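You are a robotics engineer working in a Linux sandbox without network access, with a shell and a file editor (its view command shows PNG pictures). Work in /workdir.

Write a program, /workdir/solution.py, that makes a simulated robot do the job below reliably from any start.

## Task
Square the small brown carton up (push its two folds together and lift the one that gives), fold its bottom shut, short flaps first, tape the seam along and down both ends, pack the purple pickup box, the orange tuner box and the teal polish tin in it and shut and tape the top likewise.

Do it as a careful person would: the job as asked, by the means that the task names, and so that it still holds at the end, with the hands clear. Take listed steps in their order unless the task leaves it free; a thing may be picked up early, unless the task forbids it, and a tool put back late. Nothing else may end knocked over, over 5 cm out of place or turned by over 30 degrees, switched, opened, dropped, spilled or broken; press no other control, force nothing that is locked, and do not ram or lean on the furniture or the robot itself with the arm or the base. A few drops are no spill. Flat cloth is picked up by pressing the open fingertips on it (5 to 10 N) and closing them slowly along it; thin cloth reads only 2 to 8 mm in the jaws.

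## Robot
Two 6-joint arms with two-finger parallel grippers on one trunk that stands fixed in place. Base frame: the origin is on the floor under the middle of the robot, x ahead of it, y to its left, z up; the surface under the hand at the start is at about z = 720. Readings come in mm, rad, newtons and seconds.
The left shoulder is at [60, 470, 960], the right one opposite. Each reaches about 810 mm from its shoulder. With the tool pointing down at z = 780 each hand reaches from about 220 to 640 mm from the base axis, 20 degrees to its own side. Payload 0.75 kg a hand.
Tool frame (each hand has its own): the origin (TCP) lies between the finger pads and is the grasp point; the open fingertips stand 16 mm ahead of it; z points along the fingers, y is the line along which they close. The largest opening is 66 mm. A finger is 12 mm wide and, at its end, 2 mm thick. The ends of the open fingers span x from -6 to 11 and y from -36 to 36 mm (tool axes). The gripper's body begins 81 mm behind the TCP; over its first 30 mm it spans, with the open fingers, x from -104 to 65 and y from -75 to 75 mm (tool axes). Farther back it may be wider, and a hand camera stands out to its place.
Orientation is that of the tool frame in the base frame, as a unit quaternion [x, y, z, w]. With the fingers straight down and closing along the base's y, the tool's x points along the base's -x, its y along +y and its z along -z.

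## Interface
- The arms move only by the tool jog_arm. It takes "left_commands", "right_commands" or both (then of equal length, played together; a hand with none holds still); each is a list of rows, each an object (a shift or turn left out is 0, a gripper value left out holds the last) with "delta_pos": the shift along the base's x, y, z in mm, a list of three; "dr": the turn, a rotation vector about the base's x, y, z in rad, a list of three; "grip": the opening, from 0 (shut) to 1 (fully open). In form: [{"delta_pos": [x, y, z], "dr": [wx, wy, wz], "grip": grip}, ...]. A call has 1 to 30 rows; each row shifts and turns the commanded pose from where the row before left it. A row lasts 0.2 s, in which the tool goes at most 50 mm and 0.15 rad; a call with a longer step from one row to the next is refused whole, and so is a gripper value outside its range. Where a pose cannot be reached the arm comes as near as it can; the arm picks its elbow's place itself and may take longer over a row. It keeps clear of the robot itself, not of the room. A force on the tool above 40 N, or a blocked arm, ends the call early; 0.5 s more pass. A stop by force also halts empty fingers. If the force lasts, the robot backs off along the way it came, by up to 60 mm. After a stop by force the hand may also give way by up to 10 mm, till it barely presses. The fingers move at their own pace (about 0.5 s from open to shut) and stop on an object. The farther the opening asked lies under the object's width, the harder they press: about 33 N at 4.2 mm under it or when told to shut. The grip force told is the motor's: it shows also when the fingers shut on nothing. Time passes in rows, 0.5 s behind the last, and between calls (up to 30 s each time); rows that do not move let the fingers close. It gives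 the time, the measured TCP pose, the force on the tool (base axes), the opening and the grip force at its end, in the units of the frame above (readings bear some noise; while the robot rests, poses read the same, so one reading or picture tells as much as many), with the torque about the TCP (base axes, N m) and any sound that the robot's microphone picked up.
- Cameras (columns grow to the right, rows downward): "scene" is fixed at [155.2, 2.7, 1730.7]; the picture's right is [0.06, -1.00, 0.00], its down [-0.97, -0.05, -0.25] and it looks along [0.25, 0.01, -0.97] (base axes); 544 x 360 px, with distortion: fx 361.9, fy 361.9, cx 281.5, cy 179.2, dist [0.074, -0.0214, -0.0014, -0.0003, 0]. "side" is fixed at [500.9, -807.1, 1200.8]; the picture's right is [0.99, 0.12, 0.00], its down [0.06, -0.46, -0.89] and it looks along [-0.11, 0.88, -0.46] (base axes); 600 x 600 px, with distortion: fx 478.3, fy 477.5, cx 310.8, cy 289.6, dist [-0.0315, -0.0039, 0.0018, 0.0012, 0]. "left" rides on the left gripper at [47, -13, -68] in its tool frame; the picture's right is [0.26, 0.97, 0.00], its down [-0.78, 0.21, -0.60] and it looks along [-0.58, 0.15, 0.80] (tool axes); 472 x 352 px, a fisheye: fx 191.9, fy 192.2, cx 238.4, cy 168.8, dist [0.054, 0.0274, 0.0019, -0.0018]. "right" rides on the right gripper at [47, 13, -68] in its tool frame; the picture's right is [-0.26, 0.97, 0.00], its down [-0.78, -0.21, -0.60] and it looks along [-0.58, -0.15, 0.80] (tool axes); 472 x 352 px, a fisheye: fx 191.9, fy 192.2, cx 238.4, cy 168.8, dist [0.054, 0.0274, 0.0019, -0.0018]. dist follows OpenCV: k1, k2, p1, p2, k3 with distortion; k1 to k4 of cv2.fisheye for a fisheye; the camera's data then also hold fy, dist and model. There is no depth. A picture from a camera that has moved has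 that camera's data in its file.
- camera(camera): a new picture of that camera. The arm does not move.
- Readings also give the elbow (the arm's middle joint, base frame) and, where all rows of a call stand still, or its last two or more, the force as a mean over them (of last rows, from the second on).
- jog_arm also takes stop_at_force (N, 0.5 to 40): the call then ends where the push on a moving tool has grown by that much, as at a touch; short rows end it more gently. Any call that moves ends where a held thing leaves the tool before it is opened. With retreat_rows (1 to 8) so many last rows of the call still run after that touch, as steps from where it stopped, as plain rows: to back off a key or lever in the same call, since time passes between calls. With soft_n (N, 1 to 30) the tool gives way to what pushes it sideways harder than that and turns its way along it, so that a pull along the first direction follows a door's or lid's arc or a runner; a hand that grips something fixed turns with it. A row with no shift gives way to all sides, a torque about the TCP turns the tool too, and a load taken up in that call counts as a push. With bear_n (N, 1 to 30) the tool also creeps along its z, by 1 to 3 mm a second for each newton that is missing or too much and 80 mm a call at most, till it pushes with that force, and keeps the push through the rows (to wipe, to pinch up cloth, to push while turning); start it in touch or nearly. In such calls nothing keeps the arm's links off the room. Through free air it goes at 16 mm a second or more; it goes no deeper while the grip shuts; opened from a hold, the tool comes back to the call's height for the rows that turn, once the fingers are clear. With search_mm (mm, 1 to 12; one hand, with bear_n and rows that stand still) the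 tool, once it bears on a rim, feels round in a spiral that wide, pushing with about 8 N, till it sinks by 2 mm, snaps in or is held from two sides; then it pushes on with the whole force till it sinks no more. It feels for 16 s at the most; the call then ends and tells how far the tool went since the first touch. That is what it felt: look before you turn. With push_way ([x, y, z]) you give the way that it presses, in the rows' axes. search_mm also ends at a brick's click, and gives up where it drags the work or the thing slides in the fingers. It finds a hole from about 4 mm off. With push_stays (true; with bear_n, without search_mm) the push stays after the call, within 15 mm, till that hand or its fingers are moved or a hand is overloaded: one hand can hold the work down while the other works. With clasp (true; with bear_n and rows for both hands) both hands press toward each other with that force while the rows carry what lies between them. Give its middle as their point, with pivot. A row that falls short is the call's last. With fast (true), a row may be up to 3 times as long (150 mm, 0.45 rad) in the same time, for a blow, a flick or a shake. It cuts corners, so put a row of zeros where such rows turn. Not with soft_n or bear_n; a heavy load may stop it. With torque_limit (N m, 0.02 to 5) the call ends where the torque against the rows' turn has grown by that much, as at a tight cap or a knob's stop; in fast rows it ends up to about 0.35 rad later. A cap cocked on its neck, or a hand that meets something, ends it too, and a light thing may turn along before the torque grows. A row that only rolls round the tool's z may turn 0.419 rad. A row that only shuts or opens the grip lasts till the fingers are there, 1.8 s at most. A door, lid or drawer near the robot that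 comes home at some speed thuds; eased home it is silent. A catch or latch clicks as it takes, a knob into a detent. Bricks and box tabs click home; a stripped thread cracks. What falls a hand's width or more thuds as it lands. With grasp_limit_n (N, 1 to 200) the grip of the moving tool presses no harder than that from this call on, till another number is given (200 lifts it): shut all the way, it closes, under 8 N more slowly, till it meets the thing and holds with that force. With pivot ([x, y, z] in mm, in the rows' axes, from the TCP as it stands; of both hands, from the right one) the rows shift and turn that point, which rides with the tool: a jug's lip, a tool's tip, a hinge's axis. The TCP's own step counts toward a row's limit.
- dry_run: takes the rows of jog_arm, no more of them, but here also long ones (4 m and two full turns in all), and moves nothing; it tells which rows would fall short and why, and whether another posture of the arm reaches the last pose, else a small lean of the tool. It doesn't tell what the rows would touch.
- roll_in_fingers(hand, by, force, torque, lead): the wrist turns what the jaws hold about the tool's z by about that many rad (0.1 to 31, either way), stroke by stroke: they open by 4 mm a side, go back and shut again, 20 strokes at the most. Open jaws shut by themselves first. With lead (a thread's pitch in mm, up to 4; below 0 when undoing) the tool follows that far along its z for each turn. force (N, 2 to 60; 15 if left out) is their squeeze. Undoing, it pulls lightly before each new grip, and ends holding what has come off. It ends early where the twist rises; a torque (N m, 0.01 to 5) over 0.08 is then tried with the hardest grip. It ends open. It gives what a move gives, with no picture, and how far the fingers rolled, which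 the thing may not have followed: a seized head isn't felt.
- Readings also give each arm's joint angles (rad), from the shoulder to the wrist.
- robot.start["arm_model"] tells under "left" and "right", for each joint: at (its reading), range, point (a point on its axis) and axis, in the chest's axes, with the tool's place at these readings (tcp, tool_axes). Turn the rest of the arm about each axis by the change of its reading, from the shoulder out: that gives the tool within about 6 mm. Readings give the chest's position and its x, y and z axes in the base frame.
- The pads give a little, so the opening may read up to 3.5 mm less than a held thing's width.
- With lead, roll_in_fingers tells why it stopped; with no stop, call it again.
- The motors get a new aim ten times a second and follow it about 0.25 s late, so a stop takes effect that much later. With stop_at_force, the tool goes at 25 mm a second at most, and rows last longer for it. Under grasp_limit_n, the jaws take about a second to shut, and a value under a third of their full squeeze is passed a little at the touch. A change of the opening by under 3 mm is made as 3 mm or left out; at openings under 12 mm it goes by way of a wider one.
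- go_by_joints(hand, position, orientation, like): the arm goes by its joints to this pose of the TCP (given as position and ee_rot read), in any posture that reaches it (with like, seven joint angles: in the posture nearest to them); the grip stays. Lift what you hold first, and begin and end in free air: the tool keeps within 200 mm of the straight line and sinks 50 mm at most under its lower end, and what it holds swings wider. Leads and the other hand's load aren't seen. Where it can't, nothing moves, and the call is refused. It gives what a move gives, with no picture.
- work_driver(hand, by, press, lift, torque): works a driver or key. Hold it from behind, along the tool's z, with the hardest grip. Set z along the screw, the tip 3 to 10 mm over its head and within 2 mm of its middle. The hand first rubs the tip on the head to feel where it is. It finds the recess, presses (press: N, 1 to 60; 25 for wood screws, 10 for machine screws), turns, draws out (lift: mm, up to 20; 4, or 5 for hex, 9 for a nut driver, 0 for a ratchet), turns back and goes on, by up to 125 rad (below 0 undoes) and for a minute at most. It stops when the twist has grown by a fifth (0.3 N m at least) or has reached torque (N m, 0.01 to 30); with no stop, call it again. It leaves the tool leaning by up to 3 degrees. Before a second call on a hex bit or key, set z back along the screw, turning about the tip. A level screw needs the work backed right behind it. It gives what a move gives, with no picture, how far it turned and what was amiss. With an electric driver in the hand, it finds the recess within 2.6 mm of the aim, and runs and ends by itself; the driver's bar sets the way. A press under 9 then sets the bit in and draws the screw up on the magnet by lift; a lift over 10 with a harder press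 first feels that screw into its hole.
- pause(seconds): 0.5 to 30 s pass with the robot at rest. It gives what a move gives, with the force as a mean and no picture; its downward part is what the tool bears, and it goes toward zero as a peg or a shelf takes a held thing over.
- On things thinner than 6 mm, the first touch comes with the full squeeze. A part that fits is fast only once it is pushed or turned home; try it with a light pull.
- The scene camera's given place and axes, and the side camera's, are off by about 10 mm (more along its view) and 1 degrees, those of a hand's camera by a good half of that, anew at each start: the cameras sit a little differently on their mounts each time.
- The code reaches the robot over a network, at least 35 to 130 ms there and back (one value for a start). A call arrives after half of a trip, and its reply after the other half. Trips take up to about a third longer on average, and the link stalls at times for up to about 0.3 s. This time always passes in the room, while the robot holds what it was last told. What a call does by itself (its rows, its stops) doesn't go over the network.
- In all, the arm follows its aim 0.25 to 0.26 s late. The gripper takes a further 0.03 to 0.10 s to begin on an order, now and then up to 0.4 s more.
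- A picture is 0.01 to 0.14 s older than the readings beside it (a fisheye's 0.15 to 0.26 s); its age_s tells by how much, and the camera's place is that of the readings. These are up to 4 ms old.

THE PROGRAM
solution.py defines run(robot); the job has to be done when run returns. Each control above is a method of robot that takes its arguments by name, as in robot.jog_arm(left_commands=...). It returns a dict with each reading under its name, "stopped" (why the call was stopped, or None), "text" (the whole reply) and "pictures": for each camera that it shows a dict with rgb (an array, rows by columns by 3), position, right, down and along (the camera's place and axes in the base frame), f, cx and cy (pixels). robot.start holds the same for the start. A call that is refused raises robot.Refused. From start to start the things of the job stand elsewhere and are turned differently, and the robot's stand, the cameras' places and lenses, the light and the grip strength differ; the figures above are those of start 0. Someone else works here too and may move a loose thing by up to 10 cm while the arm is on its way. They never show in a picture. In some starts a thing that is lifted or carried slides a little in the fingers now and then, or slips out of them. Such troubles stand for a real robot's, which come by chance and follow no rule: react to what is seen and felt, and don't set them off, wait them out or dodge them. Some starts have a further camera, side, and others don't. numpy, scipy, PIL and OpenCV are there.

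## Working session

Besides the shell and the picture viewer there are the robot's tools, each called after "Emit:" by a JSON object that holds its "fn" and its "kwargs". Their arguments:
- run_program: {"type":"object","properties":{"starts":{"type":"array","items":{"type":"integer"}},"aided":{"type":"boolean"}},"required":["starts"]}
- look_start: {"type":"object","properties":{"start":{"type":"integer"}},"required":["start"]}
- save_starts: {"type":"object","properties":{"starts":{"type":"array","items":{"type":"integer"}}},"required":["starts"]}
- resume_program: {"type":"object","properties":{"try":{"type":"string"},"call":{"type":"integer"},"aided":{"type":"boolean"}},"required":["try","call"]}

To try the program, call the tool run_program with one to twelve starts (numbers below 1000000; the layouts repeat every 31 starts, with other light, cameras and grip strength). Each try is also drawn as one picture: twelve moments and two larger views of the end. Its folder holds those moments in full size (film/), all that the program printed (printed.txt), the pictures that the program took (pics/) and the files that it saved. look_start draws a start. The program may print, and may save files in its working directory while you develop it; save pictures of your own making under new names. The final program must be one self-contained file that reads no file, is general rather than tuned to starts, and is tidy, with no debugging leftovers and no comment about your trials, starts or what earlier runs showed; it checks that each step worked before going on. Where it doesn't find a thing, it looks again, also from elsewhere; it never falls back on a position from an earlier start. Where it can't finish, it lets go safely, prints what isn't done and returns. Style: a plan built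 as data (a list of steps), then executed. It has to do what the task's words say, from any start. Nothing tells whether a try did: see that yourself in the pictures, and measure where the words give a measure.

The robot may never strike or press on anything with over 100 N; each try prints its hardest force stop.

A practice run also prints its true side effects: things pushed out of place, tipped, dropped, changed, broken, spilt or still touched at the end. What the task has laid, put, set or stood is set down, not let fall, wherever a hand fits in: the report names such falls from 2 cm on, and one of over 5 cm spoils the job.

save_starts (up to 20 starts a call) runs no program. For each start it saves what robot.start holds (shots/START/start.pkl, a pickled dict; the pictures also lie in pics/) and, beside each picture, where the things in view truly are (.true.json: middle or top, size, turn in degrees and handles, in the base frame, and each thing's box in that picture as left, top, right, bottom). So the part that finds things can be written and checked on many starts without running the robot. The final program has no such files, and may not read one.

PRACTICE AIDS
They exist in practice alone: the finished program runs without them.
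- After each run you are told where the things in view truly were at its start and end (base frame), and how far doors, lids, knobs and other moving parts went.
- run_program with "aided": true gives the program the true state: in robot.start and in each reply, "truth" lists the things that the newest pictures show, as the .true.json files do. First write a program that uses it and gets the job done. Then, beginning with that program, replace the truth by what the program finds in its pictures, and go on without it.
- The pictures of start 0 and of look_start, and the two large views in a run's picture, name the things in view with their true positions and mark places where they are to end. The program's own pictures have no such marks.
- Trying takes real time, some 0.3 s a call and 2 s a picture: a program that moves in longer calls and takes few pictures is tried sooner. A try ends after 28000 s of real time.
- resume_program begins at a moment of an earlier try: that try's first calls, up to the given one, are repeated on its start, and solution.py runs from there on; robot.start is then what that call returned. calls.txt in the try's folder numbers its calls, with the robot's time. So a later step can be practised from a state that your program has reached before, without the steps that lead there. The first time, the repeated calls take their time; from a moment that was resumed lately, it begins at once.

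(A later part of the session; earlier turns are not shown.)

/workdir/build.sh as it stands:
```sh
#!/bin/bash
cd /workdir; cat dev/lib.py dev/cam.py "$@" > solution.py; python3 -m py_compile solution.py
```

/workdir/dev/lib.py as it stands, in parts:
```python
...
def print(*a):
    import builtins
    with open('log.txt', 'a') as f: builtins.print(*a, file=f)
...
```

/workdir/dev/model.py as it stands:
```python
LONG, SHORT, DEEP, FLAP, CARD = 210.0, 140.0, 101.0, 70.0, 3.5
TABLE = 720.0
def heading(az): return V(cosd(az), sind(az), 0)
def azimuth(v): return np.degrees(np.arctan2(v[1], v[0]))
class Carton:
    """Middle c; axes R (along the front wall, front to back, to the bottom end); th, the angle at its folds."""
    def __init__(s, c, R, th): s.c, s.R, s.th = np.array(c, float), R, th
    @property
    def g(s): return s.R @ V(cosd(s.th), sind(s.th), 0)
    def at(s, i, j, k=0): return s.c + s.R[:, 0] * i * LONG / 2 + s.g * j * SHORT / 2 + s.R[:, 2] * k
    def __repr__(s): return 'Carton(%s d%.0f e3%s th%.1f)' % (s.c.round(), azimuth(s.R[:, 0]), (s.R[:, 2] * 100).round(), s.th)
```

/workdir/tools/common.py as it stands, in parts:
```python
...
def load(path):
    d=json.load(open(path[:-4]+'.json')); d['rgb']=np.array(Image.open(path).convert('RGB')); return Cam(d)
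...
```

```bash
cd /workdir && cat dev/steps.py dev/e.py b.sh
```

```text
LOW, HIGH, MID = V(9, 0, 16), V(-4, 0, 16), V(2.5, 0, 16)
def tip(p, R, at=LOW, grip=None): return (p - R @ at, R, grip)
def touch_down(b, h, way=-Z, far=25, force=4):
    return b.go(**{h.name[0].upper(): (h.cp + way * far, None)}, v=2, stop_at_force=force)['stopped']

def slide_flat(b, m, fold, yaw):
    L, R = b.L, b.R; a0 = m.at(-1, -1); a0[2] = TABLE; y0 = azimuth(m.R[:, 0])
    def poses(f, z):
        az = y0 + f * (yaw - y0); a = a0 + (fold - a0) * f + Z * z
        return dict(L=tip(a + heading(az) * 45, aim(az, 30), grip=1), R=tip(a + heading(az) * 270, aim(az + 180, 15), grip=1))
    b.go(**poses(0, 120)); b.go(**poses(0, 28), v=20); b.to(**poses(0, 24), v=5, tol=2.5, tries=2)
    touch_down(b, R); touch_down(b, L); sh(b, 'on flat')
    p0 = poses(0, 0); off = {k: h.p - p0[k][0] for k, h in (('L', L), ('R', R))}
    path = [poses(f, 0) for f in np.linspace(0, 1, 5)]
    b.go(**{k: [lean(h, p[k][0] + off[k], p[k][1], -Z * 7) for p in path] for k, h in (('L', L), ('R', R))}, v=8, w=0.04); sh(b, 'slid')
    b.go(L=(L.p + Z * 50, None), R=(R.p + Z * 50, None)); sh(b, 'up')

def open_tube(b, m, tilts=(23, 24), push=21):
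    L, R = b.L, b.R; d = m.R[:, 0] * V(1, 1, 0); az = azimuth(d); a = m.at(-1, -1); a[2] = TABLE
    RL, RR = aim(az, tilts[0]), aim(az + 180, tilts[1])
    def both(z): return dict(L=tip(a - d * 15 + Z * z, RL, grip=0.6), R=tip(a + d * 365 + Z * z, RR, grip=0.6))
    b.go(**both(50)); b.go(**both(18), v=15); b.to(**both(10), v=5, tol=1.5, tries=2)
    touch_down(b, R); touch_down(b, L); l0, r0 = L.p + RL @ LOW, R.p + Z
    b.go(R=(R.cp + Z * 2, None), L=lean(L, L.p, RL, -Z * 6), v=2); lift = 0
    for k in range(14):
        F = max(R.f @ d, 0)
        if F > push - 2.5: break
        r0 = r0 + d * ((R.p - r0) @ d); lift = np.clip(lift + 0.5 * (r0[2] - R.p[2]), -4, 4)
        b.go(R=lean(R, r0 + Z * lift, RR, -d * min(push, F + 6)), L=lean(L, l0 - RL @ LOW, RL, d * 0.8 * max(F - 2, 0) - Z * 6), v=4); sh(b, 'ramp')
    r0 = r0 + d * ((R.p - r0) @ d); hinge = r0 + RR @ HIGH - SHORT * (d * cosd(2) + Z * sind(2))
    def span(): return np.linalg.norm(R.p + R.R @ HIGH - L.p - L.R @ HIGH)
    def hands(th, F, top):
        f = np.interp(top, (40, 100), (0, 1)); shift = d * 45 * f; up = max(0, th - 90) * 0.75
        Rl = aim(az, np.interp(top, (40, 75, 125), (tilts[0], 40, 44))); Rr = aim(az + 180, np.interp(th, (45, 90, 125), (tilts[1], 52, 62)))
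        left = LONG * (d * (1 - cosd(up)) + Z * sind(up)); p = hinge + SHORT * (d * cosd(th - up) + Z * sind(th - up)); way = unit(p - (hinge - d * LONG + left))
        return (lean(L, l0 + shift + left + Z * min(4, 20 * f) - Rl @ LOW, Rl, way * F * 0.8 - Z * 6 * (top <= 40)), lean(R, p + shift - Rr @ HIGH, Rr, -way * F))
    def sweep(angles, forces, top=0):
        l, r = zip(*[hands(t, F, max(t, top)) for t, F in zip(angles, forces)]); b.go(L=list(l), R=list(r), v=8); sh(b, 'th%d span %.1f' % (angles[-1], span()))
    flat = span(); sweep([8, 14], [push] * 2); sweep([20, 30, 38], [15, 10, 7])
    if span() > flat - 9:
        sweep([30, 20, 10, 2], [5, 7, 7, 5]); b.go(R=(R.p + d * 15 + Z * 4, None), L=(L.p + Z * 4, None), v=8); b.go(R=(R.p + Z * 50, None), L=(L.p + Z * 50, None))
        return False
    sweep(range(45, 101, 5), [5] * 12)
    sweep(range(105, 121, 5), [5] * 4); sweep([125, 130], [6, 7]); b.snap('side')
    for k in range(3):
        b.call('pause', seconds=15); sweep(range(125, 99, -5), [3] * 6, 130); sweep(range(105, 131, 5), [5] * 6, 130)
    sweep(range(125, 59, -5), np.linspace(3, 0, 14), 130)
    b.go(R=(R.cp + d * 50, None), L=(L.cp + Z * 6 - d * 8, None)); b.go(L=(L.cp + Z * 150 - d * 40, None)); sh(b, 'open')
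    return True

def held_by(h, m0, p0, R0):
    """The hand's pose that brings the carton, taken at m0 from (p0, R0), to the middle c and the axes R."""
    return lambda c, R: (c + R @ m0.R.T @ (p0 - m0.c), R @ m0.R.T @ R0)

def stand_up(b, m, spot, yaw):
    h = b.R; e3 = m.R[:, 2]; g = m.g; z = -unit(e3 + g * 0.9); Rg = frame_x(z, unit(e3 - g / 0.9))
    p = m.at(1, -0.1, 47 + FLAP - 25); up = np.column_stack([heading(yaw), heading(yaw + 90), Z]); rv = rotvec(up @ m.R.T); end = V(*spot, TABLE + 121)
    def carry(pose):
        return [pose(m.c + Z * 50, m.R)] + [pose((m.c + (end - m.c) * f) * V(1, 1, 0) + Z * (TABLE + 170), Rot.from_rotvec(rv * f).as_matrix() @ m.R) for f in np.linspace(0, 1, 7)[1:]]
    b.go(R=(h.cp + Z * 70, None)); b.reach(h, [(p - z * 60 + Z * 70, Rg), (p - z * 60, Rg), (p, Rg)] + carry(held_by(h, m, p, Rg)), 0.6)
    b.go(R=(p - z * 60, Rg)); b.to(R=(p, Rg), v=10, tol=2, tries=2); sh(b, 'at flap', 'r'); print(np.degrees(h.q))
    b.go(R=(None, None, 0)); sh(b, 'pinched', 'r'); b.snap('side')
    pose = held_by(h, m, h.p, h.R); way = carry(pose)
    b.go(R=way[:1], v=15); sh(b, 'lifted', 'r')
    b.go(R=way[1:], v=25, w=0.1); sh(b, 'turned', 'r'); print(np.degrees(h.q))
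    b.to(R=pose(end + Z * 15, up), v=8, tol=2, tries=2); sh(b, 'low', 'r')
    b.to(R=pose(end, up), v=4, tol=2, tries=2); sh(b, 'down', 'r')
    b.go(R=(None, None, 0.5)); b.go(R=(h.cp - h.R[:, 2] * 80, None), v=15); sh(b, 'free', 'r')

def swivel(b, m, spot, yaw):
    """Pinch the right short flap from above and bring the standing carton to the spot and heading."""
    h = b.R; up = np.sign(m.R[2, 2]); p = m.at(1, 0, up * (47 + FLAP - 25)); o = np.cross(m.g, Z); Rg = frame(-Z, o * np.sign(o[1]))
    to = turn(Z, yaw - azimuth(m.R[:, 0])) @ m.R; end = V(*spot, m.c[2])
    b.reach(h, [(p + Z * 70, Rg), (p, Rg), held_by(h, m, p, Rg)(end, to)], 0.6); b.to(R=(p, Rg), v=12, tol=2, tries=2)
    b.go(R=(None, None, 0)); pose = held_by(h, m, h.p, h.R); sh(b, 'pinched', 'r')
    b.go(R=[pose(m.c + Z * 14, m.R), pose(end + Z * 14, to)], v=12, w=0.08); b.to(R=pose(end, to), v=4, tol=2, tries=3)
    b.go(R=(None, None, 0.5)); b.go(R=(h.cp + Z * 80, None), v=15); sh(b, 'swivelled', 'r')

def flap_frames(m, short):
    """Hinge middle and outward way of the two upper flaps of a pair, the left hand's first."""
    up = np.sign(m.R[2, 2])
    if short: out = [(m.at(i, 0, up * 47), unit(np.cross(m.g, m.R[:, 2])) * i) for i in (-1, 1)]
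    else: out = [(m.at(0, j, up * 50.5), m.R[:, 1] * j) for j in (-1, 1)]
    return sorted([(H, unit(o * V(1, 1, 0))) for H, o in out], key=lambda f: -f[1][1])
def on_flap(f, phi, rho, tilt, roll=0, grip=0, along=0):
    H, o = f
    return tip(H + rho * (Z * cosd(phi) - o * sind(phi)) + 6 * (o * cosd(phi) + Z * sind(phi)) + np.cross(Z, o) * along, aim(azimuth(-o), tilt, roll), MID, grip)
def best_roll(h, make, rolls=(0, 180)):
    sc = [(min(0.3, posture(h.side, make(r))[0]) + 0.1 * (ease(h.side, [(h.cp, h.cR)] + make(r), h.q) > 0.1), r) for r in rolls]; print('   rolls', h.name, sc)
    return max(sc)[1]
def park(b, h):
    k = h.name[0].upper(); b.go(**{k: (h.cp * V(1, 1, 0) + Z * max(h.cp[2], 1030), None)})
    b.reach(h, [(V(330, 260 * h.side, 1040), aim(-45 * h.side, 15))])
def start_flap(b, h, m, f, to=42):
    H, o = f; Rg = frame(-Z, o * np.sign(o @ h.R[:, 1])); p = H + Z * 52; k = h.name[0].upper()
    b.go(**{k: (p + Z * 40, Rg, 0.5)}); b.to(**{k: (p, Rg)}, v=12, tol=2, tries=2); b.go(**{k: (None, None, 0)}); sh(b, 'pinched', 'r')
    p0, R0 = h.p, h.R; H = p0 * V(1, 1, 0) + Z * H[2]; ax = np.cross(o, Z)
    def at(phi, F): T = turn(ax, phi); return lean(h, H + T @ (p0 - H), T @ R0, -Z * F, H)
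    b.go(**{k: [at(phi, 3) for phi in np.linspace(0, to + 6, 6)]}, w=0.06); sh(b, 'bent', 'r'); b.call('pause', seconds=2)
    b.go(**{k: [at(to - 10, 1), at(to - 20, 0)]}, w=0.06); b.go(**{k: (None, None, 0.6)}); sh(b, 'open', 'r'); b.go(**{k: (h.p - h.R[:, 2] * 80, None)}, v=15); sh(b, 'free', 'r')
def take_gun(b, u=-46, tilt=0):
    h = b.R; c, G = gun_true(b); az = azimuth(G[:, 0]); p = c + G @ V(u, -18, 0); p[2] = 741; b.mem['gun'] = (c, G)
    for d in (0, 3, -3, 6, -6, 9, -9, 12, -12, 15, -15):
        Rg = aim(az + d, tilt, 180); path = [(p + Z * 130, Rg), (p, Rg)]
        if ease(-1, path, ik(-1, *path[0])[0]) > 0.06: break
    print('gun az', az, d, np.degrees(ik(-1, p, Rg)[0]))
    b.reach(h, path, 0.75); b.to(R=(p + Z * 70, Rg), tries=2); b.snap('right', 'side'); b.go(R=(h.cp - Z * 60, None), v=5); b.to(R=(p, Rg), v=10, tol=2, tries=3); b.go(R=(None, None, 0)); b.show('gun', 'r')
    b.go(R=(h.cp + Z * 50, None), v=10); b.go(R=(h.cp + Z * 150, None)); gun_report(b, 'lifted', X)
def finger(p, R, side, gap, F=None, h=None):
    """The pose that puts the tip of the finger on that side (along the tool's y) at p."""
    at = MID + Y * side * gap / 2
    q = lean(h, p - R @ at, R, F, p) if F is not None else (p - R @ at, R)
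    return (*q, gap / 66)
def fork(b, h, corner, along, inward, tag=''):
    """corner: where the hinges of the short and the long flap meet; along, inward: the ways into the carton from there."""
    k = h.name[0].upper(); R0 = aim(azimuth(along), 62); side = np.sign(R0[:, 1] @ inward); ax = np.cross(Z, inward); I = corner + along * 38 + inward * 36
    b.reach(h, [finger(I + Z * 110 - along * 25, R0, side, 66), finger(I, R0, side, 66), finger(I, turn(ax, 80) @ R0, side, 0)], 1)
    b.to(**{k: finger(I + Z * 55 - along * 10, R0, side, 66)}, tries=3); off = h.cp - h.p; sh(b, 'over')
    def at(a, gap, dz, F, ds=0): p = finger(I + Z * dz + inward * ds, turn(ax, a) @ R0, side, gap, -Z * F, h); return (p[0] + off * V(1, 1, 0), p[1], p[2])
    b.go(**{k: at(0, 66, -4, 9)}, v=10); sh(b, 'down'); b.snap('side')
    for a, gap, dz, F, ds in ((20, 62, -2, 9, 0), (35, 52, 0, 9, 4), (50, 40, 3, 8, 8), (65, 24, 6, 6, 10), (78, 8, 9, 4, 12)):
        b.go(**{k: at(a, gap, dz, F, ds)}, w=0.07); sh(b, 'a%d' % a)
    b.snap('side', 'scene'); b.call('pause', seconds=4)
    b.go(**{k: (h.cp + Z * 6, None, 0.3)}); b.go(**{k: (h.cp - along * 70 + Z * 8, None)}, v=12); sh(b, 'out'); b.go(**{k: (h.cp + Z * 100, None)})
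class Taper:
    def __init__(s, b):
        s.b = b; m = true_carton(b); s.T = -m.R[:, 0] * np.sign(-m.R[1, 0]); s.top = m.c + Z * 52.3; s.o, s.G = gun_in_hand(b); s.off = (b.R.cp - b.R.p)
    def pose(s, a, z, lam, F=None):
        Rg = gun_R(s.T, lam) @ s.G.T; p = s.top + s.T * a + Z * z
        return (p - Rg @ s.o, Rg) if F is None else lean(s.b.R, p - Rg @ s.o, Rg, F, p)
    def rep(s, tag=''):
        b = s.b; T = s.T; c, Gw = gun_true(b); r = c + Gw @ ROLLER - true_carton(b).c - Z * 52.3; o1, G1 = gun_in_hand(b)
        print(b.n, tag, 'roller', V(r @ T, r @ np.cross(Z, T), r[2]).round(), 'lean %.0f tilt %.0f yaw %.0f' % (np.degrees(np.arctan2(-Gw[:, 0] @ T, -Gw[2, 0])), np.degrees(Gw[2, 2]), np.degrees(Gw[:, 2] @ T)), 'hand', o1.round(), 'fR', V(b.R.f @ T, b.R.f[2]).round(), 'fL', V(b.L.f @ T, b.L.f[2]).round(), true_carton(b).c.round(), flaps(b))
    def step(s, a, z, lam, F=None, v=5):
        q = s.pose(a, z, lam, F); r = s.b.go(R=(q[0] + s.off, q[1]), v=v, w=0.08); s.rep(); return r
    def settle(s, a, z, lam):
        s.step(a, z, lam, v=15)
        for k in range(2): s.o, s.G = gun_in_hand(s.b); s.off = s.b.R.cp - s.b.R.p; s.step(a, z, lam)
class Servo(Taper):
    def __init__(s, b):
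        Taper.__init__(s, b); s.off = np.zeros(3); s.rot = np.eye(3)
    def step(s, a, z, lam, F=None, v=4, tries=1, gain=0.7, w=0.06):
        b = s.b
        for k in range(tries):
            m = true_carton(b); s.top = m.c + Z * 52.3; s.T = -m.R[:, 0] * np.sign(-m.R[1, 0]) * V(1, 1, 0)
            f = None if F is None else s.T * F[0] + Z * F[1]
            Rg = s.rot @ gun_R(s.T, lam) @ s.G.T; want = s.top + s.T * a + Z * z; p = want + s.off
            q = (p - Rg @ s.o, Rg) if F is None else lean(b.R, p - Rg @ s.o, Rg, f, p)
            r = b.go(R=q, v=v, w=w); c, Gw = gun_true(b); e = want - (c + Gw @ ROLLER)
            if F is not None: e = e - unit(f) * (e @ unit(f))
            s.off = s.off + gain * e; s.rot = Rot.from_rotvec(gain * rotvec(gun_R(s.T, lam) @ Gw.T)).as_matrix() @ s.rot
        s.rep('(%d %d %d %s) off%s' % (a, z, lam, F, V(s.off @ s.T, s.off @ np.cross(Z, s.T), s.off[2]).round())); return r
def turn_over(b, m, spot, az, az1, F=13, h=58):
    L, R = b.L, b.R; spot = V(*spot); Rl = aim(-85, 48)
    def poses(c, az, z, ph, half, f, rise=0, pitch=10):
        d = heading(az) * cosd(rise) + Z * sind(rise); Rr = turn(d, -ph) @ aim(az + 180, 90 - rise - pitch * cosd(ph) ** 5, 90); o = V(*c, z); pr, pl = o + d * half, o - d * half
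        return (*lean(L, pl - Rl @ HIGH + Z * 8, Rl, d * f, pl), 0), (*lean(R, pr - Rr @ MID + d * 25 * abs(d @ Rr[:, 1]), Rr, -d * f, pr), 0.75)
    z0 = TABLE + 173 - h; c0 = m.c[:2]; way = [(c0, az, z0, 0), (c0, az, 880, 0)] + [(spot, az, 905, ph) for ph in range(0, 181, 10)] + [(spot, az1, 830, 180)]
    l, r = poses(*way[0], 135, 0); b.go(L=(L.cp + Z * 100, None), R=(R.cp + Z * 100, None)); b.reach(L, [(l[0] + Z * 120, l[1]), l], 0)
    b.reach(R, [(r[0] + Z * 100, r[1]), r] + [poses(*w, 108, 0)[1] for w in way], 0.75); b.go(L=l, R=r); b.to(L=l, R=r, tries=3); sh(b, 'beside')
    offs = [(k.cp - k.p) for k in (L, R)]
    def run(ws, f, half=108, rise=0, pitch=10, **k):
        l, r = zip(*[poses(*w, half, f, rise, pitch) for w in ws]); b.go(L=[(p + offs[0], Rm, g) for p, Rm, g in l], R=[(p + offs[1], Rm, g) for p, Rm, g in r], **k); sh(b, 'z%d ph%d' % ws[-1][2:])
    run(way[:1], 0, 114, v=5); run(way[:1], F, v=4); run(way[1:3], F, v=12); b.snap('side')
    for i in range(3, 21, 6): run(way[i:i + 6], F, w=0.12); b.snap('side')
    run(way[21:], F, v=10); run([(spot, az1, TABLE + h + 12, 180)], F, rise=7, v=4); b.snap('side'); run([(spot, az1, TABLE + h + 8, 180)], F, rise=5, pitch=28, v=4); b.snap('side')
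    run([(spot, az1, TABLE + h, 180)], F, rise=0, pitch=33, v=4); run([(spot, az1, TABLE + h, 180)], 0, 130, 0, 33, v=6)
    b.go(L=(L.cp + Z * 200, None), R=(R.cp + Z * 200, None)); sh(b, 'clear'); b.snap('side', 'scene')
def item(b, name):
    t = b.truth[name]; return V(*t['centre']), t['yaw'], t['size']
def irep(b, name):
    t = b.truth[name]; print('   ', name, t['centre'], 'yaw', t['yaw'], 'tilt', t['tilt'], t['foot_top_z'], 'n', t['n'])
def relay(b, name, spot, az1, F=12):
    h = b.L; c, yaw, size = item(b, name); p = c + Z * (size[2] / 2 - 8); end = V(*spot, TABLE + size[2] - 8); best = []
    for a in ((yaw, yaw + 180) if size[0] > 60 else (yaw, yaw + 180)):
        for tilt in (0, 10, 20, -10, -20):
            for a1 in (az1, az1 + 180):
                R0, R1 = aim(a, tilt), aim(a1, tilt); path = [(p + Z * 110, R0), (p, R0), (p + Z * 110, R0), (end + Z * 120, R1), (end, R1)]
                best.append((min(0.3, posture(1, path)[0]) - abs(tilt) * 0.002 - abs(wrap(np.radians(a1 - a))) * 0.02, path))
    s, path = max(best, key=lambda e: e[0]); print('relay', round(s, 2))
    b.reach(h, path, 1); b.to(L=(p + Z * 45, path[0][1]), tries=3); b.go(L=(h.cp - Z * 30, None), v=8); b.to(L=path[1], v=6, tries=2); b.go(L=(None, None, 0), grasp_limit_n=F); b.show('held', 'l')
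    b.go(L=path[2:4]); b.to(L=(end + Z * 12, path[4][1]), tries=3); touch_down(b, h, force=3); b.show('down', 'l'); b.go(L=(None, None, 1)); b.go(L=(h.cp + Z * 120, None)); irep(b, name)
    b.go(L=(V(300, 260, 950), None))
def pack(b, name, along, lam, F=200, tilt=20):
    h = b.R; c, yaw, size = item(b, name); m = true_carton(b); box = size[0] > 60; rad = azimuth(c - V(60, -470, 0))
    az = (yaw - rad + 90) % 180 - 90 + rad if box else rad; R0 = aim(az, tilt); p = c + heading(az) * (20 if box else -5) + Z * (size[2] / 2 + 1)
    e1 = heading(azimuth(m.R[:, 0] * np.sign(-m.R[1, 0]))); e2 = np.cross(Z, e1); R1 = turn(e2, -lam * np.sign(along)) @ aim(azimuth(e2), tilt); end = m.c * V(1, 1, 0) + e1 * along + e2 * 26 + Z * 778
    way = [(p + Z * 120, R0), (p, R0), (p * V(1, 1, 0) + Z * 980, R0), (end * V(1, 1, 0) + Z * 980, R1), (end, R1)]
    b.go(R=(h.cp * V(1, 1, 0) + Z * 1000, None)); b.reach(h, [(p + Z * 240, R0)] + way, 1); b.to(R=(p + Z * 40, R0), tries=3); b.go(R=(h.cp - Z * 28, None), v=8); b.to(R=(p, R0), v=6, tries=2); b.go(R=(None, None, 0), grasp_limit_n=F); b.show('held', 'r'); b.snap('right')
    b.go(R=way[2:4]); irep(b, name); b.to(R=(end + Z * 165, R1), tries=3); b.go(R=(h.cp - Z * 125, None), v=12); b.to(R=(end + Z * 35, R1), tries=2, v=5); sh(b, 'in', 'r'); touch_down(b, h, far=45, force=3); sh(b, 'down', 'r'); irep(b, name); b.snap('side', 'scene')
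    b.go(R=(None, None, 1)); b.go(R=(h.cp + Z * 30 - e1 * 10 * np.sign(along), None), v=6); b.go(R=(h.cp + Z * 180, None)); sh(b, 'out', 'r'); irep(b, name)
def close_flaps(b, m, hand=1, F=8):
    L, R = b.L, b.R; G = {}
    def look():
        m = true_carton(b); e1 = heading(azimuth(m.R[:, 0] * np.sign(-m.R[1, 0]))); G.update(e1=e1, n=np.cross(Z, e1), top=m.c + Z * 50.5)
    def pose(h, depth, side_, z, roll=0, gap=0, f=(0, 0, 0), steep=0):
        """depth: in from the end; side_: in from its long flap; z: over the hinges."""
        along, inward = G['e1'] * h.side, -G['n'] * h.side * hand; yaw, tilt = G[h]; R0 = aim(azimuth(along) + yaw, tilt - steep); s = np.sign(R0[:, 1] @ inward)
        Rg = turn(np.cross(Z, inward), roll) @ R0
        p = G['top'] + along * (depth - 105) + inward * (side_ - 70) + Z * z; at = MID + Y * s * gap / 2
        return (*lean(h, p - Rg @ at, Rg, along * f[0] + inward * f[1] - Z * f[2], p), gap / 66)
    def short(phi, F): return dict(depth=45 * sind(phi) - 5 * cosd(phi), side_=70, z=45 * cosd(phi) + 7 * sind(phi) - 3.5, f=(F * cosd(phi), 0, F * sind(phi)))
    def long_(psi, F, rho=46): return dict(depth=100, side_=rho * sind(psi) - 4 * cosd(psi), z=rho * cosd(psi) + 7 * sind(psi), f=(0, F * cosd(psi), F * sind(psi)), steep=8)
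    A0 = [dict(depth=-30, side_=70, z=42)]; A1 = [short(p, f) for p, f in ((0, 4), (15, 6), (30, 5), (50, 4), (70, 4), (90, 4), (100, 4))]
    B0 = [dict(depth=10, side_=70, z=45), dict(depth=-30, side_=60, z=40), dict(depth=-25, side_=34, z=36, gap=66)]
    B1 = [dict(depth=22, side_=34, z=32, gap=66), dict(depth=38, side_=34, z=-4, gap=66, f=(0, 0, F))]
    B2 = [dict(depth=38, side_=s, z=-4, roll=a, gap=g, f=(0, fl, F)) for a, g, s, fl in ((25, 66, 36, 0), (40, 62, 38, 3), (52, 54, 40, 3), (62, 44, 42, 3), (70, 34, 44, 2), (72, 26, 45, 2))]
    B3 = [dict(depth=38, side_=48, z=2, roll=60, gap=60, f=(0, 0, 2)), dict(depth=-25, side_=48, z=12, roll=60, gap=60)]
    C0 = [dict(depth=-30, side_=-5, z=60, steep=8), dict(depth=100, side_=-12, z=60, steep=8)]; C1 = [long_(p, f) for p, f in ((15, 0), (30, 2), (45, 4), (60, 5), (75, 5), (90, 6))]
    look()
    for h in (L, R):
        def path(v): G[h] = v; return [pose(h, **k) for k in A0 + A1 + B0 + B1 + B2 + B3 + C0 + C1]
        sc = {v: round(min(0.3, posture(h.side, path(v))[0]) - 0.004 * abs(v[0]) - 0.002 * abs(v[1] - 54), 2) for v in [(y, t) for y in (0, -8, 8) for t in (48, 54, 60)]}; print(sc)
        way = path(max(sc, key=sc.get)); b.reach(h, [(way[0][0] + Z * 90, way[0][1])] + way, 0)
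    off = {}
    def settle(k):
        b.to(L=pose(L, **k), R=pose(R, **k), tries=3); off.update({h: h.cp - h.p for h in (L, R)})
    def run(ks, tag, gain=0, **o):
        b.go(**{h.name[0].upper(): [(p + off[h], Rg, g) for p, Rg, g in (pose(h, **k) for k in ks)] for h in (L, R)}, **o); sh(b, tag)
        for h in (L, R): off[h] = off[h] + np.clip(gain * (pose(h, **dict(ks[-1], f=(0, 0, 0)))[0] - h.p), -6, 6)
    settle(A0[0]); run(A1[:3], 'short 30', v=5); run(A1[3:], 'short', v=8); b.call('pause', seconds=3); run(B0, 'out', v=15)
    look(); settle(B0[-1]); keep = dict(off); run(B1, 'fork', 0.7, v=8); run(B1[1:], 'fork', 0.5, v=8); b.snap('side')
    for k in B2: run([k], 'roll%d' % k['roll'], 0.5, v=6, w=0.08)
    b.snap('side'); print([(off[h] - keep[h]).round() for h in (L, R)]); off.update(keep)
    b.call('pause', seconds=3); run(B3[:1], 'loose', v=6); run(B3[1:], 'out', v=10); look(); run(C0, 'over'); settle(C0[1]); b.snap('side'); run(C1[:3], 'long', 0.6, v=6); run(C1[3:], 'long', v=6); b.snap('side'); b.call('pause', seconds=4); run(C0[1:2], 'up'); b.snap('side')
RESUME=(56,414)
def main(b):
    close_flaps(b, true_carton(b))
#!/bin/bash
/workdir/build.sh dev/model.py dev/aid.py dev/steps.py dev/e.py
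```

View /workdir/start0/pics/000_scene.png

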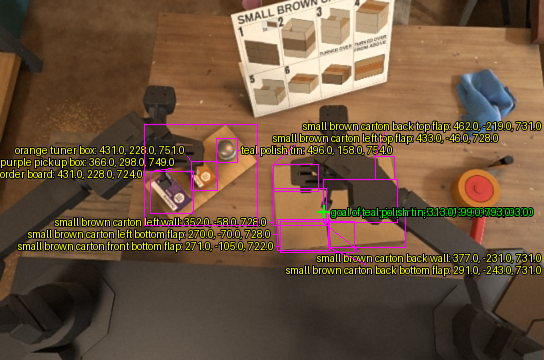

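View /workdir/view/layouts.png

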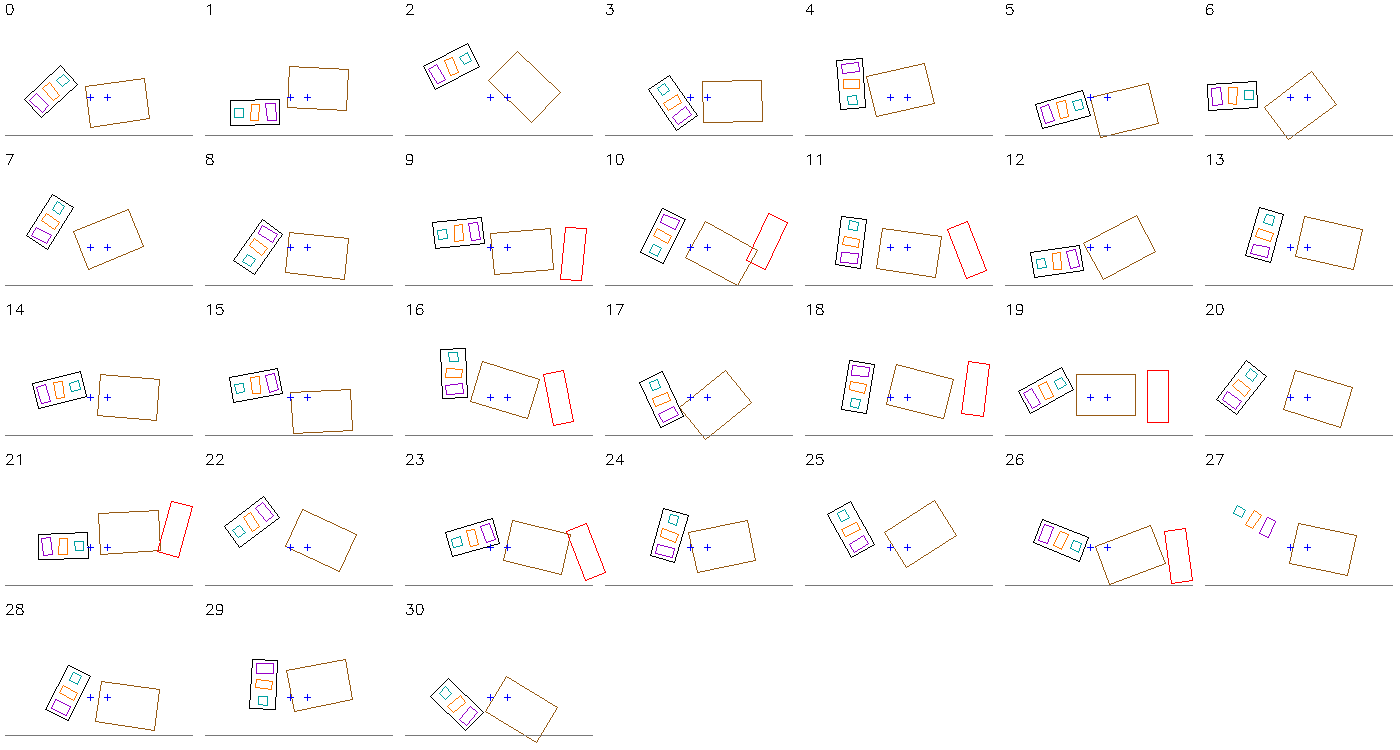

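```bash
cd /workdir && cat tools/log.sh tools/v.sh tools/mont.py tools/env.py tools/last.sh tools/common.py build.sh; ls runs | tail -5; ls runs/059*; cat runs/059*/log.txt; python3 -c "
import json;d=json.load(open('shots/8/pics/000_scene.true.json'));print(json.dumps(d)[:3000])"
```

```text
#!/bin/bash
R=$(/workdir/tools/last.sh); echo $R
cat $R/log.txt | sed 's/ a\[[^]]*\]//g; s/ o66.0//g; s/ o0.0//g; s/ (the readings are from after the stop); the commanded pose is now the measured one//; s/\.\([] ]\)/\1/g; s/  */ /g; s/\[ /[/g; s/ \]/]/g; s/ [a-z][bt]f=-\?0\(\.[0-4]\)\?\b//g; s/ kw=[0-9.]*//; s/ rw=[0-9.]*//' | sed -E 's/ [kflr]b=90//g' | awk '/^C\[/{printf " %s",$0; next}{printf "\n%s",$0}END{print ""}'
#!/bin/bash
# montage of the newest run's snaps of one camera: v.sh side [cols] [height] [crop]
cd /workdir; R=$(tools/last.sh); rm -f view/m.png
python3 tools/mont.py view/m.png ${2:-3} ${3:-380} $(for f in $R/s*$1.png; do echo $f${4:+:$4}; done)
import sys
from PIL import Image, ImageDraw
# mont.py out cols height file[:x0,y0,x1,y1] ...
out,cols,h=sys.argv[1],int(sys.argv[2]),int(sys.argv[3])
ims=[]
for f in sys.argv[4:]:
    p=f.split(':'); im=Image.open(p[0]).convert('RGB')
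    if len(p)>1: im=im.crop(tuple(int(v) for v in p[1].split(',')))
    im=im.resize((int(im.width*h/im.height),h),Image.BICUBIC if h>im.height else Image.LANCZOS)
    ImageDraw.Draw(im).text((3,2),p[0].split('/')[-1][:-4],fill=(255,255,0))
    ims.append(im)
rows=[ims[i:i+cols] for i in range(0,len(ims),cols)]
W=Image.new('RGB',(max(sum(i.width for i in r) for r in rows),h*len(rows)))
for k,r in enumerate(rows):
    x=0
    for i in r: W.paste(i,(x,k*h)); x+=i.width
W.save(out)
import builtins
_src = ''.join(open('/workdir/dev/%s.py' % f).read() + '\n' for f in ('lib', 'cam', 'model', 'aid', 'steps'))
exec(_src, globals()); print = builtins.print
#!/bin/bash
# prints the newest run folder
ls -d /workdir/runs/* | tail -1
exec(open('/workdir/dev/lib.py').read()); exec(open('/workdir/dev/cam.py').read())
del print
import json, os, glob
from PIL import Image
def load(path):
    d=json.load(open(path[:-4]+'.json')); d['rgb']=np.array(Image.open(path).convert('RGB')); return Cam(d)
def save(path,a): Image.fromarray(np.ascontiguousarray(a)).save(path)
def truth(s):
    t={}
    for c in ['scene','side','left','right']:
        for th in json.load(open(f'/workdir/shots/{s}/pics/000_{c}.true.json'))['things']: t[th['name'].replace('small brown ','')]=th
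    if 'carton' not in t and 'carton right wall' in t:
        w=t['carton right wall']; ax=V(*w['axis']); d=unit(np.cross(Z,ax)); p=V(*w['pivot'])
        if (V(*w['centre'])-p)@d<0: d=-d
        t['carton']={'centre':list(p-105*d),'yaw':np.degrees(np.arctan2(d[1],d[0]))}
    return t
def scatter(sets,path,cols=3,size=(330,260)):
    W,H=size; im=np.full((H*((len(sets)+cols-1)//cols),W*cols,3),255,np.uint8)
    pal=[(200,0,0),(0,140,0),(0,0,220),(200,120,0),(160,0,160),(0,150,150),(90,90,90)]
    for i,(name,x,y,c) in enumerate(sets):
        ox,oy=(i%cols)*W,(i//cols)*H; x=np.array(x,float); y=np.array(y,float)
        fx=lambda v:int(ox+15+(v-x.min())/(np.ptp(x)+1e-9)*(W-30)); fy=lambda v:int(oy+H-15-(v-y.min())/(np.ptp(y)+1e-9)*(H-40))
        if x.min()<0<x.max(): cv2.line(im,(fx(0),oy+20),(fx(0),oy+H-10),(200,200,200))
        if y.min()<0<y.max(): cv2.line(im,(ox+10,fy(0)),(ox+W-10,fy(0)),(200,200,200))
        for a,b_,k in zip(x,y,c): cv2.circle(im,(fx(a),fy(b_)),2,pal[int(k)%7],-1)
        cv2.putText(im,'%s x %.3g..%.3g y %.3g..%.3g'%(name,x.min(),x.max(),y.min(),y.max()),(ox+5,oy+14),0,0.42,(0,0,0))
    save(path,im)
#!/bin/bash
cd /workdir; cat dev/lib.py dev/cam.py "$@" > solution.py; python3 -m py_compile solution.py
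055_start8
056_start8
057_start8
058_start8
059_start8
calls.txt
film
film.png
log.txt
pics
printed.txt
s430_side.pkl
s430_side.png
s437_side.pkl
s437_side.png
s438_scene.pkl
s438_scene.png
solution.py
state.pkl
{(0, 48): np.float64(-0.41), (0, 54): np.float64(0.18), (0, 60): np.float64(0.11), (-8, 48): np.float64(-0.42), (-8, 54): np.float64(-0.09), (-8, 60): np.float64(0.14), (8, 48): np.float64(-0.78), (8, 54): np.float64(-0.83), (8, 60): np.float64(-0.45)}
   by joints [  55.   12.  109. -125.   -8.  120.] -1.94 0.15
{(0, 48): np.float64(-0.14), (0, 54): np.float64(-0.06), (0, 60): np.float64(-0.02), (-8, 48): np.float64(-0.08), (-8, 54): np.float64(-0.0), (-8, 60): np.float64(0.04), (8, 48): np.float64(-0.29), (8, 54): np.float64(-0.19), (8, 60): np.float64(-0.15)}
   ? ik left margin 0.77 jump 0.70 [ 55.5  23.  113.9 -32.4 -12.6  26.9] [345.   14.3 876.2]
421 short 30 l p[366. -27. 872.] e[-0.  7. -9.] f[-4.  6.  4.] o0 | r p[ 452. -216.  860.] e[ 11. -15.  -3.] f[ 6. -4.  0.] o0 Carton([ 410. -117.  772.] d-64 e3[   0.    0. -100.] th89.6) kb=90 fb=90 lb=90 lt=28 rb=90 rt=13
422 short l p[377. -51. 828.] e[-0.  2. -0.] f[0. 1. 5.] o0 | r p[ 438. -188.  828.] e[ 1.  2. 12.] f[-1.  1.  6.] o0 Carton([ 410. -117.  772.] d-64 e3[   0.    0. -100.] th89.6) kb=90 fb=90 lb=90 lt=107 rb=90 rt=97
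424 out l p[406.  41. 870.] e[-4.  4. -8.] f[-2.  3.  1.] o66 | r p[ 406. -274.  860.] e[ 0.  1. -3.] f[ 3. -0. -2.] o66 Carton([ 410. -117.  772.] d-64 e3[  -0.    0. -100.] th89.6) kb=90 fb=90 lb=90 lt=62 rb=90 rt=56
428 fork l p[436. -11. 825.] e[-3.  2. -1.] f[-0. -0.  6.] o66 | r p[ 382. -217.  836.] e[ 6. -0. 11.] f[ 1. -0.  6.] o66 Carton([ 410. -117.  772.] d-64 e3[   0.    0. -100.] th89.6) kb=90 fb=90 lb=90 lt=114 rb=90 rt=88
429 fork l p[437. -14. 826.] e[-3.  2. -4.] f[-1.  2.  4.] o66 | r p[ 378. -213.  831.] e[ 3.  3. 11.] f[-0.  1.  6.] o66 Carton([ 410. -117.  772.] d-64 e3[   0.    0. -100.] th89.6) kb=90 fb=90 lb=90 lt=110 rb=90 rt=99
   ? ik left margin 0.48 jump 0.68 [ 49.3  39.4  92.  -72.7  -9.5  58.8] [437.9 -17.1 832.2]
431 roll25 l p[439. -15. 841.] e[10.  7. -3.] f[3. 0. 6.] o65 | r p[ 388. -213.  843.] e[ 3.  1. 11.] f[-2. -1.  8.] o65 Carton([ 410. -117.  772.] d-64 e3[   0.    0. -100.] th89.6) kb=90 fb=90 lb=90 lt=108 rb=90 rt=99
432 roll40 l p[424. -23. 851.] e[22. 16.  2.] f[ 6. -0.  4.] o62 | r p[ 400. -210.  849.] e[ 1. -3. 11.] f[-9. -6. 10.] o61 Carton([ 411. -117.  772.] d-63 e3[   0.    0. -100.] th89.6) kb=90 kt=12 fb=90 ft=6 lb=90 lt=98 rb=90 rt=94
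433 roll52 l p[416. -27. 856.] e[25. 17.  9.] f[ 0. 10. 13.] o52 | r p[ 410. -207.  850.] e[ 2. -5. 13.] f[-10.  -8.  15.] o52 Carton([ 411. -116.  772.] d-62 e3[  -0.    0. -100.] th89.6) kb=90 kt=26 fb=90 ft=20 lb=90 lt=90 rb=90 rt=89
434 roll62 l p[407. -32. 857.] e[28. 18. 18.] f[-6. 18. 23.] o41 | r p[ 420. -203.  848.] e[ 4. -8. 16.] f[-12. -11.  20.] o42 Carton([ 412. -116.  772.] d-61 e3[   0.    0. -100.] th89.6) kb=90 kt=39 fb=90 ft=34 lb=90 lt=86 rb=90 rt=86
435 roll70 l p[400. -36. 856.] e[26. 15. 27.] f[-8. 21. 30.] o31 | r p[ 425. -199.  844.] e[ 5. -8. 19.] f[-13. -12.  22.] o31 Carton([ 412. -117.  772.] d-61 e3[   0.    0. -100.] th89.7) kb=90 kt=51 fb=90 ft=45 lb=90 lt=87 rb=90 rt=87
   ! 436 stopped in row 2 (left hand): the force on the tool passed its limit at 42 N (the readings are from after the stop); the commanded pose is now the measured one []
                                           ^^^^^^^^^^^^^^^^^^^^^^^^^^^^^^^^
RuntimeError: stopped in row 2 (left hand): the force on the tool passed its limit at 42 N (the readings are from after the stop); the commanded pose is now the measured one

{"time_s": 0.0, "things": [{"name": "small brown carton", "centre": [357.0, -88.0, 722.0], "size": [210.0, 101.0, 4.0], "yaw": -96.0, "tilt": 0, "foot_top_z": [720.0, 723.0]}, {"name": "purple pickup box", "centre": [477.0, 131.0, 749.0], "size": [100.0, 55.0, 40.0], "yaw": -122.0, "tilt": 0, "foot_top_z": [729.0, 769.0], "box": [207, 155, 249, 190]}, {"name": "small brown carton inside", "top": [313.0, -84.0, 793.0], "size": [198.0, 128.0], "yaw": -96.0}, {"name": "orange tuner box", "centre": [399.0, 186.0, 751.0], "size": [95.0, 50.0, 45.0], "yaw": -129.0, "tilt": 0, "foot_top_z": [729.0, 774.0], "box": [190, 183, 231, 219]}, {"name": "teal polish tin", "centre":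 [322.0, 241.0, 754.0], "size": [52.0, 52.0, 50.0], "yaw": -125.0, "tilt": 0, "foot_top_z": [729.0, 779.0], "box": [180, 220, 203, 241]}, {"name": "order board", "centre": [399.0, 186.0, 724.0], "size": [150.0, 290.0, 9.0], "yaw": -125.0, "tilt": 0, "foot_top_z": [720.0, 729.0], "box": [161, 148, 261, 262]}, {"name": "small brown carton left wall", "centre": [361.0, -53.0, 728.0], "moves": "turns", "axis": [-0.99, 0.11, 0.0], "pivot": [353.0, -123.0, 729.0], "now": 2.0, "shut_open": [90.0, 0.0], "box": [273, 190, 323, 223]}, {"name": "small brown carton left bottom flap", "centre": [279.0, -45.0, 728.0], "handles": [[249.0, -64.0, 729.0]], "moves": "turns", "axis": [-0.11, -0.99, 0.03], "pivot": [314.0, -48.0, 728.0], "now": 0.0, "shut_open": [90.0, 0.0], "box": [274, 222, 323, 248]}, {"name": "small brown carton front bottom flap", "centre": [271.0, -79.0, 722.0], "handles": [[248.0, -42.0, 722.0]], "moves": "turns", "axis": [0.11, 0.99, 0.0], "pivot": [307.0, -83.0, 722.0], "now": 0.0, "shut_open": [90.0, 0.0], "box": [274, 223, 348, 250]}, {"name": "small brown carton left top flap", "centre": [443.0, -62.0, 728.0], "handles": [[470.0, -65.0, 728.0]], "moves": "turns", "axis": [0.11, 0.99, -0.03], "pivot": [407.0, -59.0, 728.0], "now": 0.0, "shut_open": [90.0, 0.0], "box": [273, 166, 320, 190]}, {"name": "small brown carton front top flap", "centre": [443.0, -98.0, 722.0], "handles": [[470.0, -101.0, 722.0]], "moves": "turns", "axis": [-0.11, -0.99, 0.0], "pivot": [407.0, -94.0, 722.0], "now": 0.0, "shut_open": [90.0, 0.0]}, {"name": "small brown carton back wall", "centre": [342.0, -227.0, 731.0], "moves": "turns", "axis": [-0.99, 0.11, 0.0], "pivot": [331.0, -332.0, 729.0], "now": 178.0, "shut_open": [90.0, 0.0], "box": [322, 192, 399, 224]}, {"name": "small brown carton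 back bottom flap", "centre": [256.0, -218.0, 731.0], "handles": [[225.0, -249.0, 731.0]], "moves": "turns", "axis": [-0.11, -0.99, 0.0], "pivot": [292.0, -222.0, 731.0], "now": 0.0, "shut_open": [90.0, 0.0], "box": [324, 222, 400, 250]}, {"name": "small brown carton back top flap", "centre": [428.0, -237.0, 731.0], "handles": [[455.0, -240.0, 731.0]], "moves": "turns", "axis": [0.11, 0.99, 0.0], "pivot": [392.0, -233.0, 731.0], "now": 0.0, "shut_open": [90.0, 0.0]}, {"name": "small brown carton right wall", "centr
```

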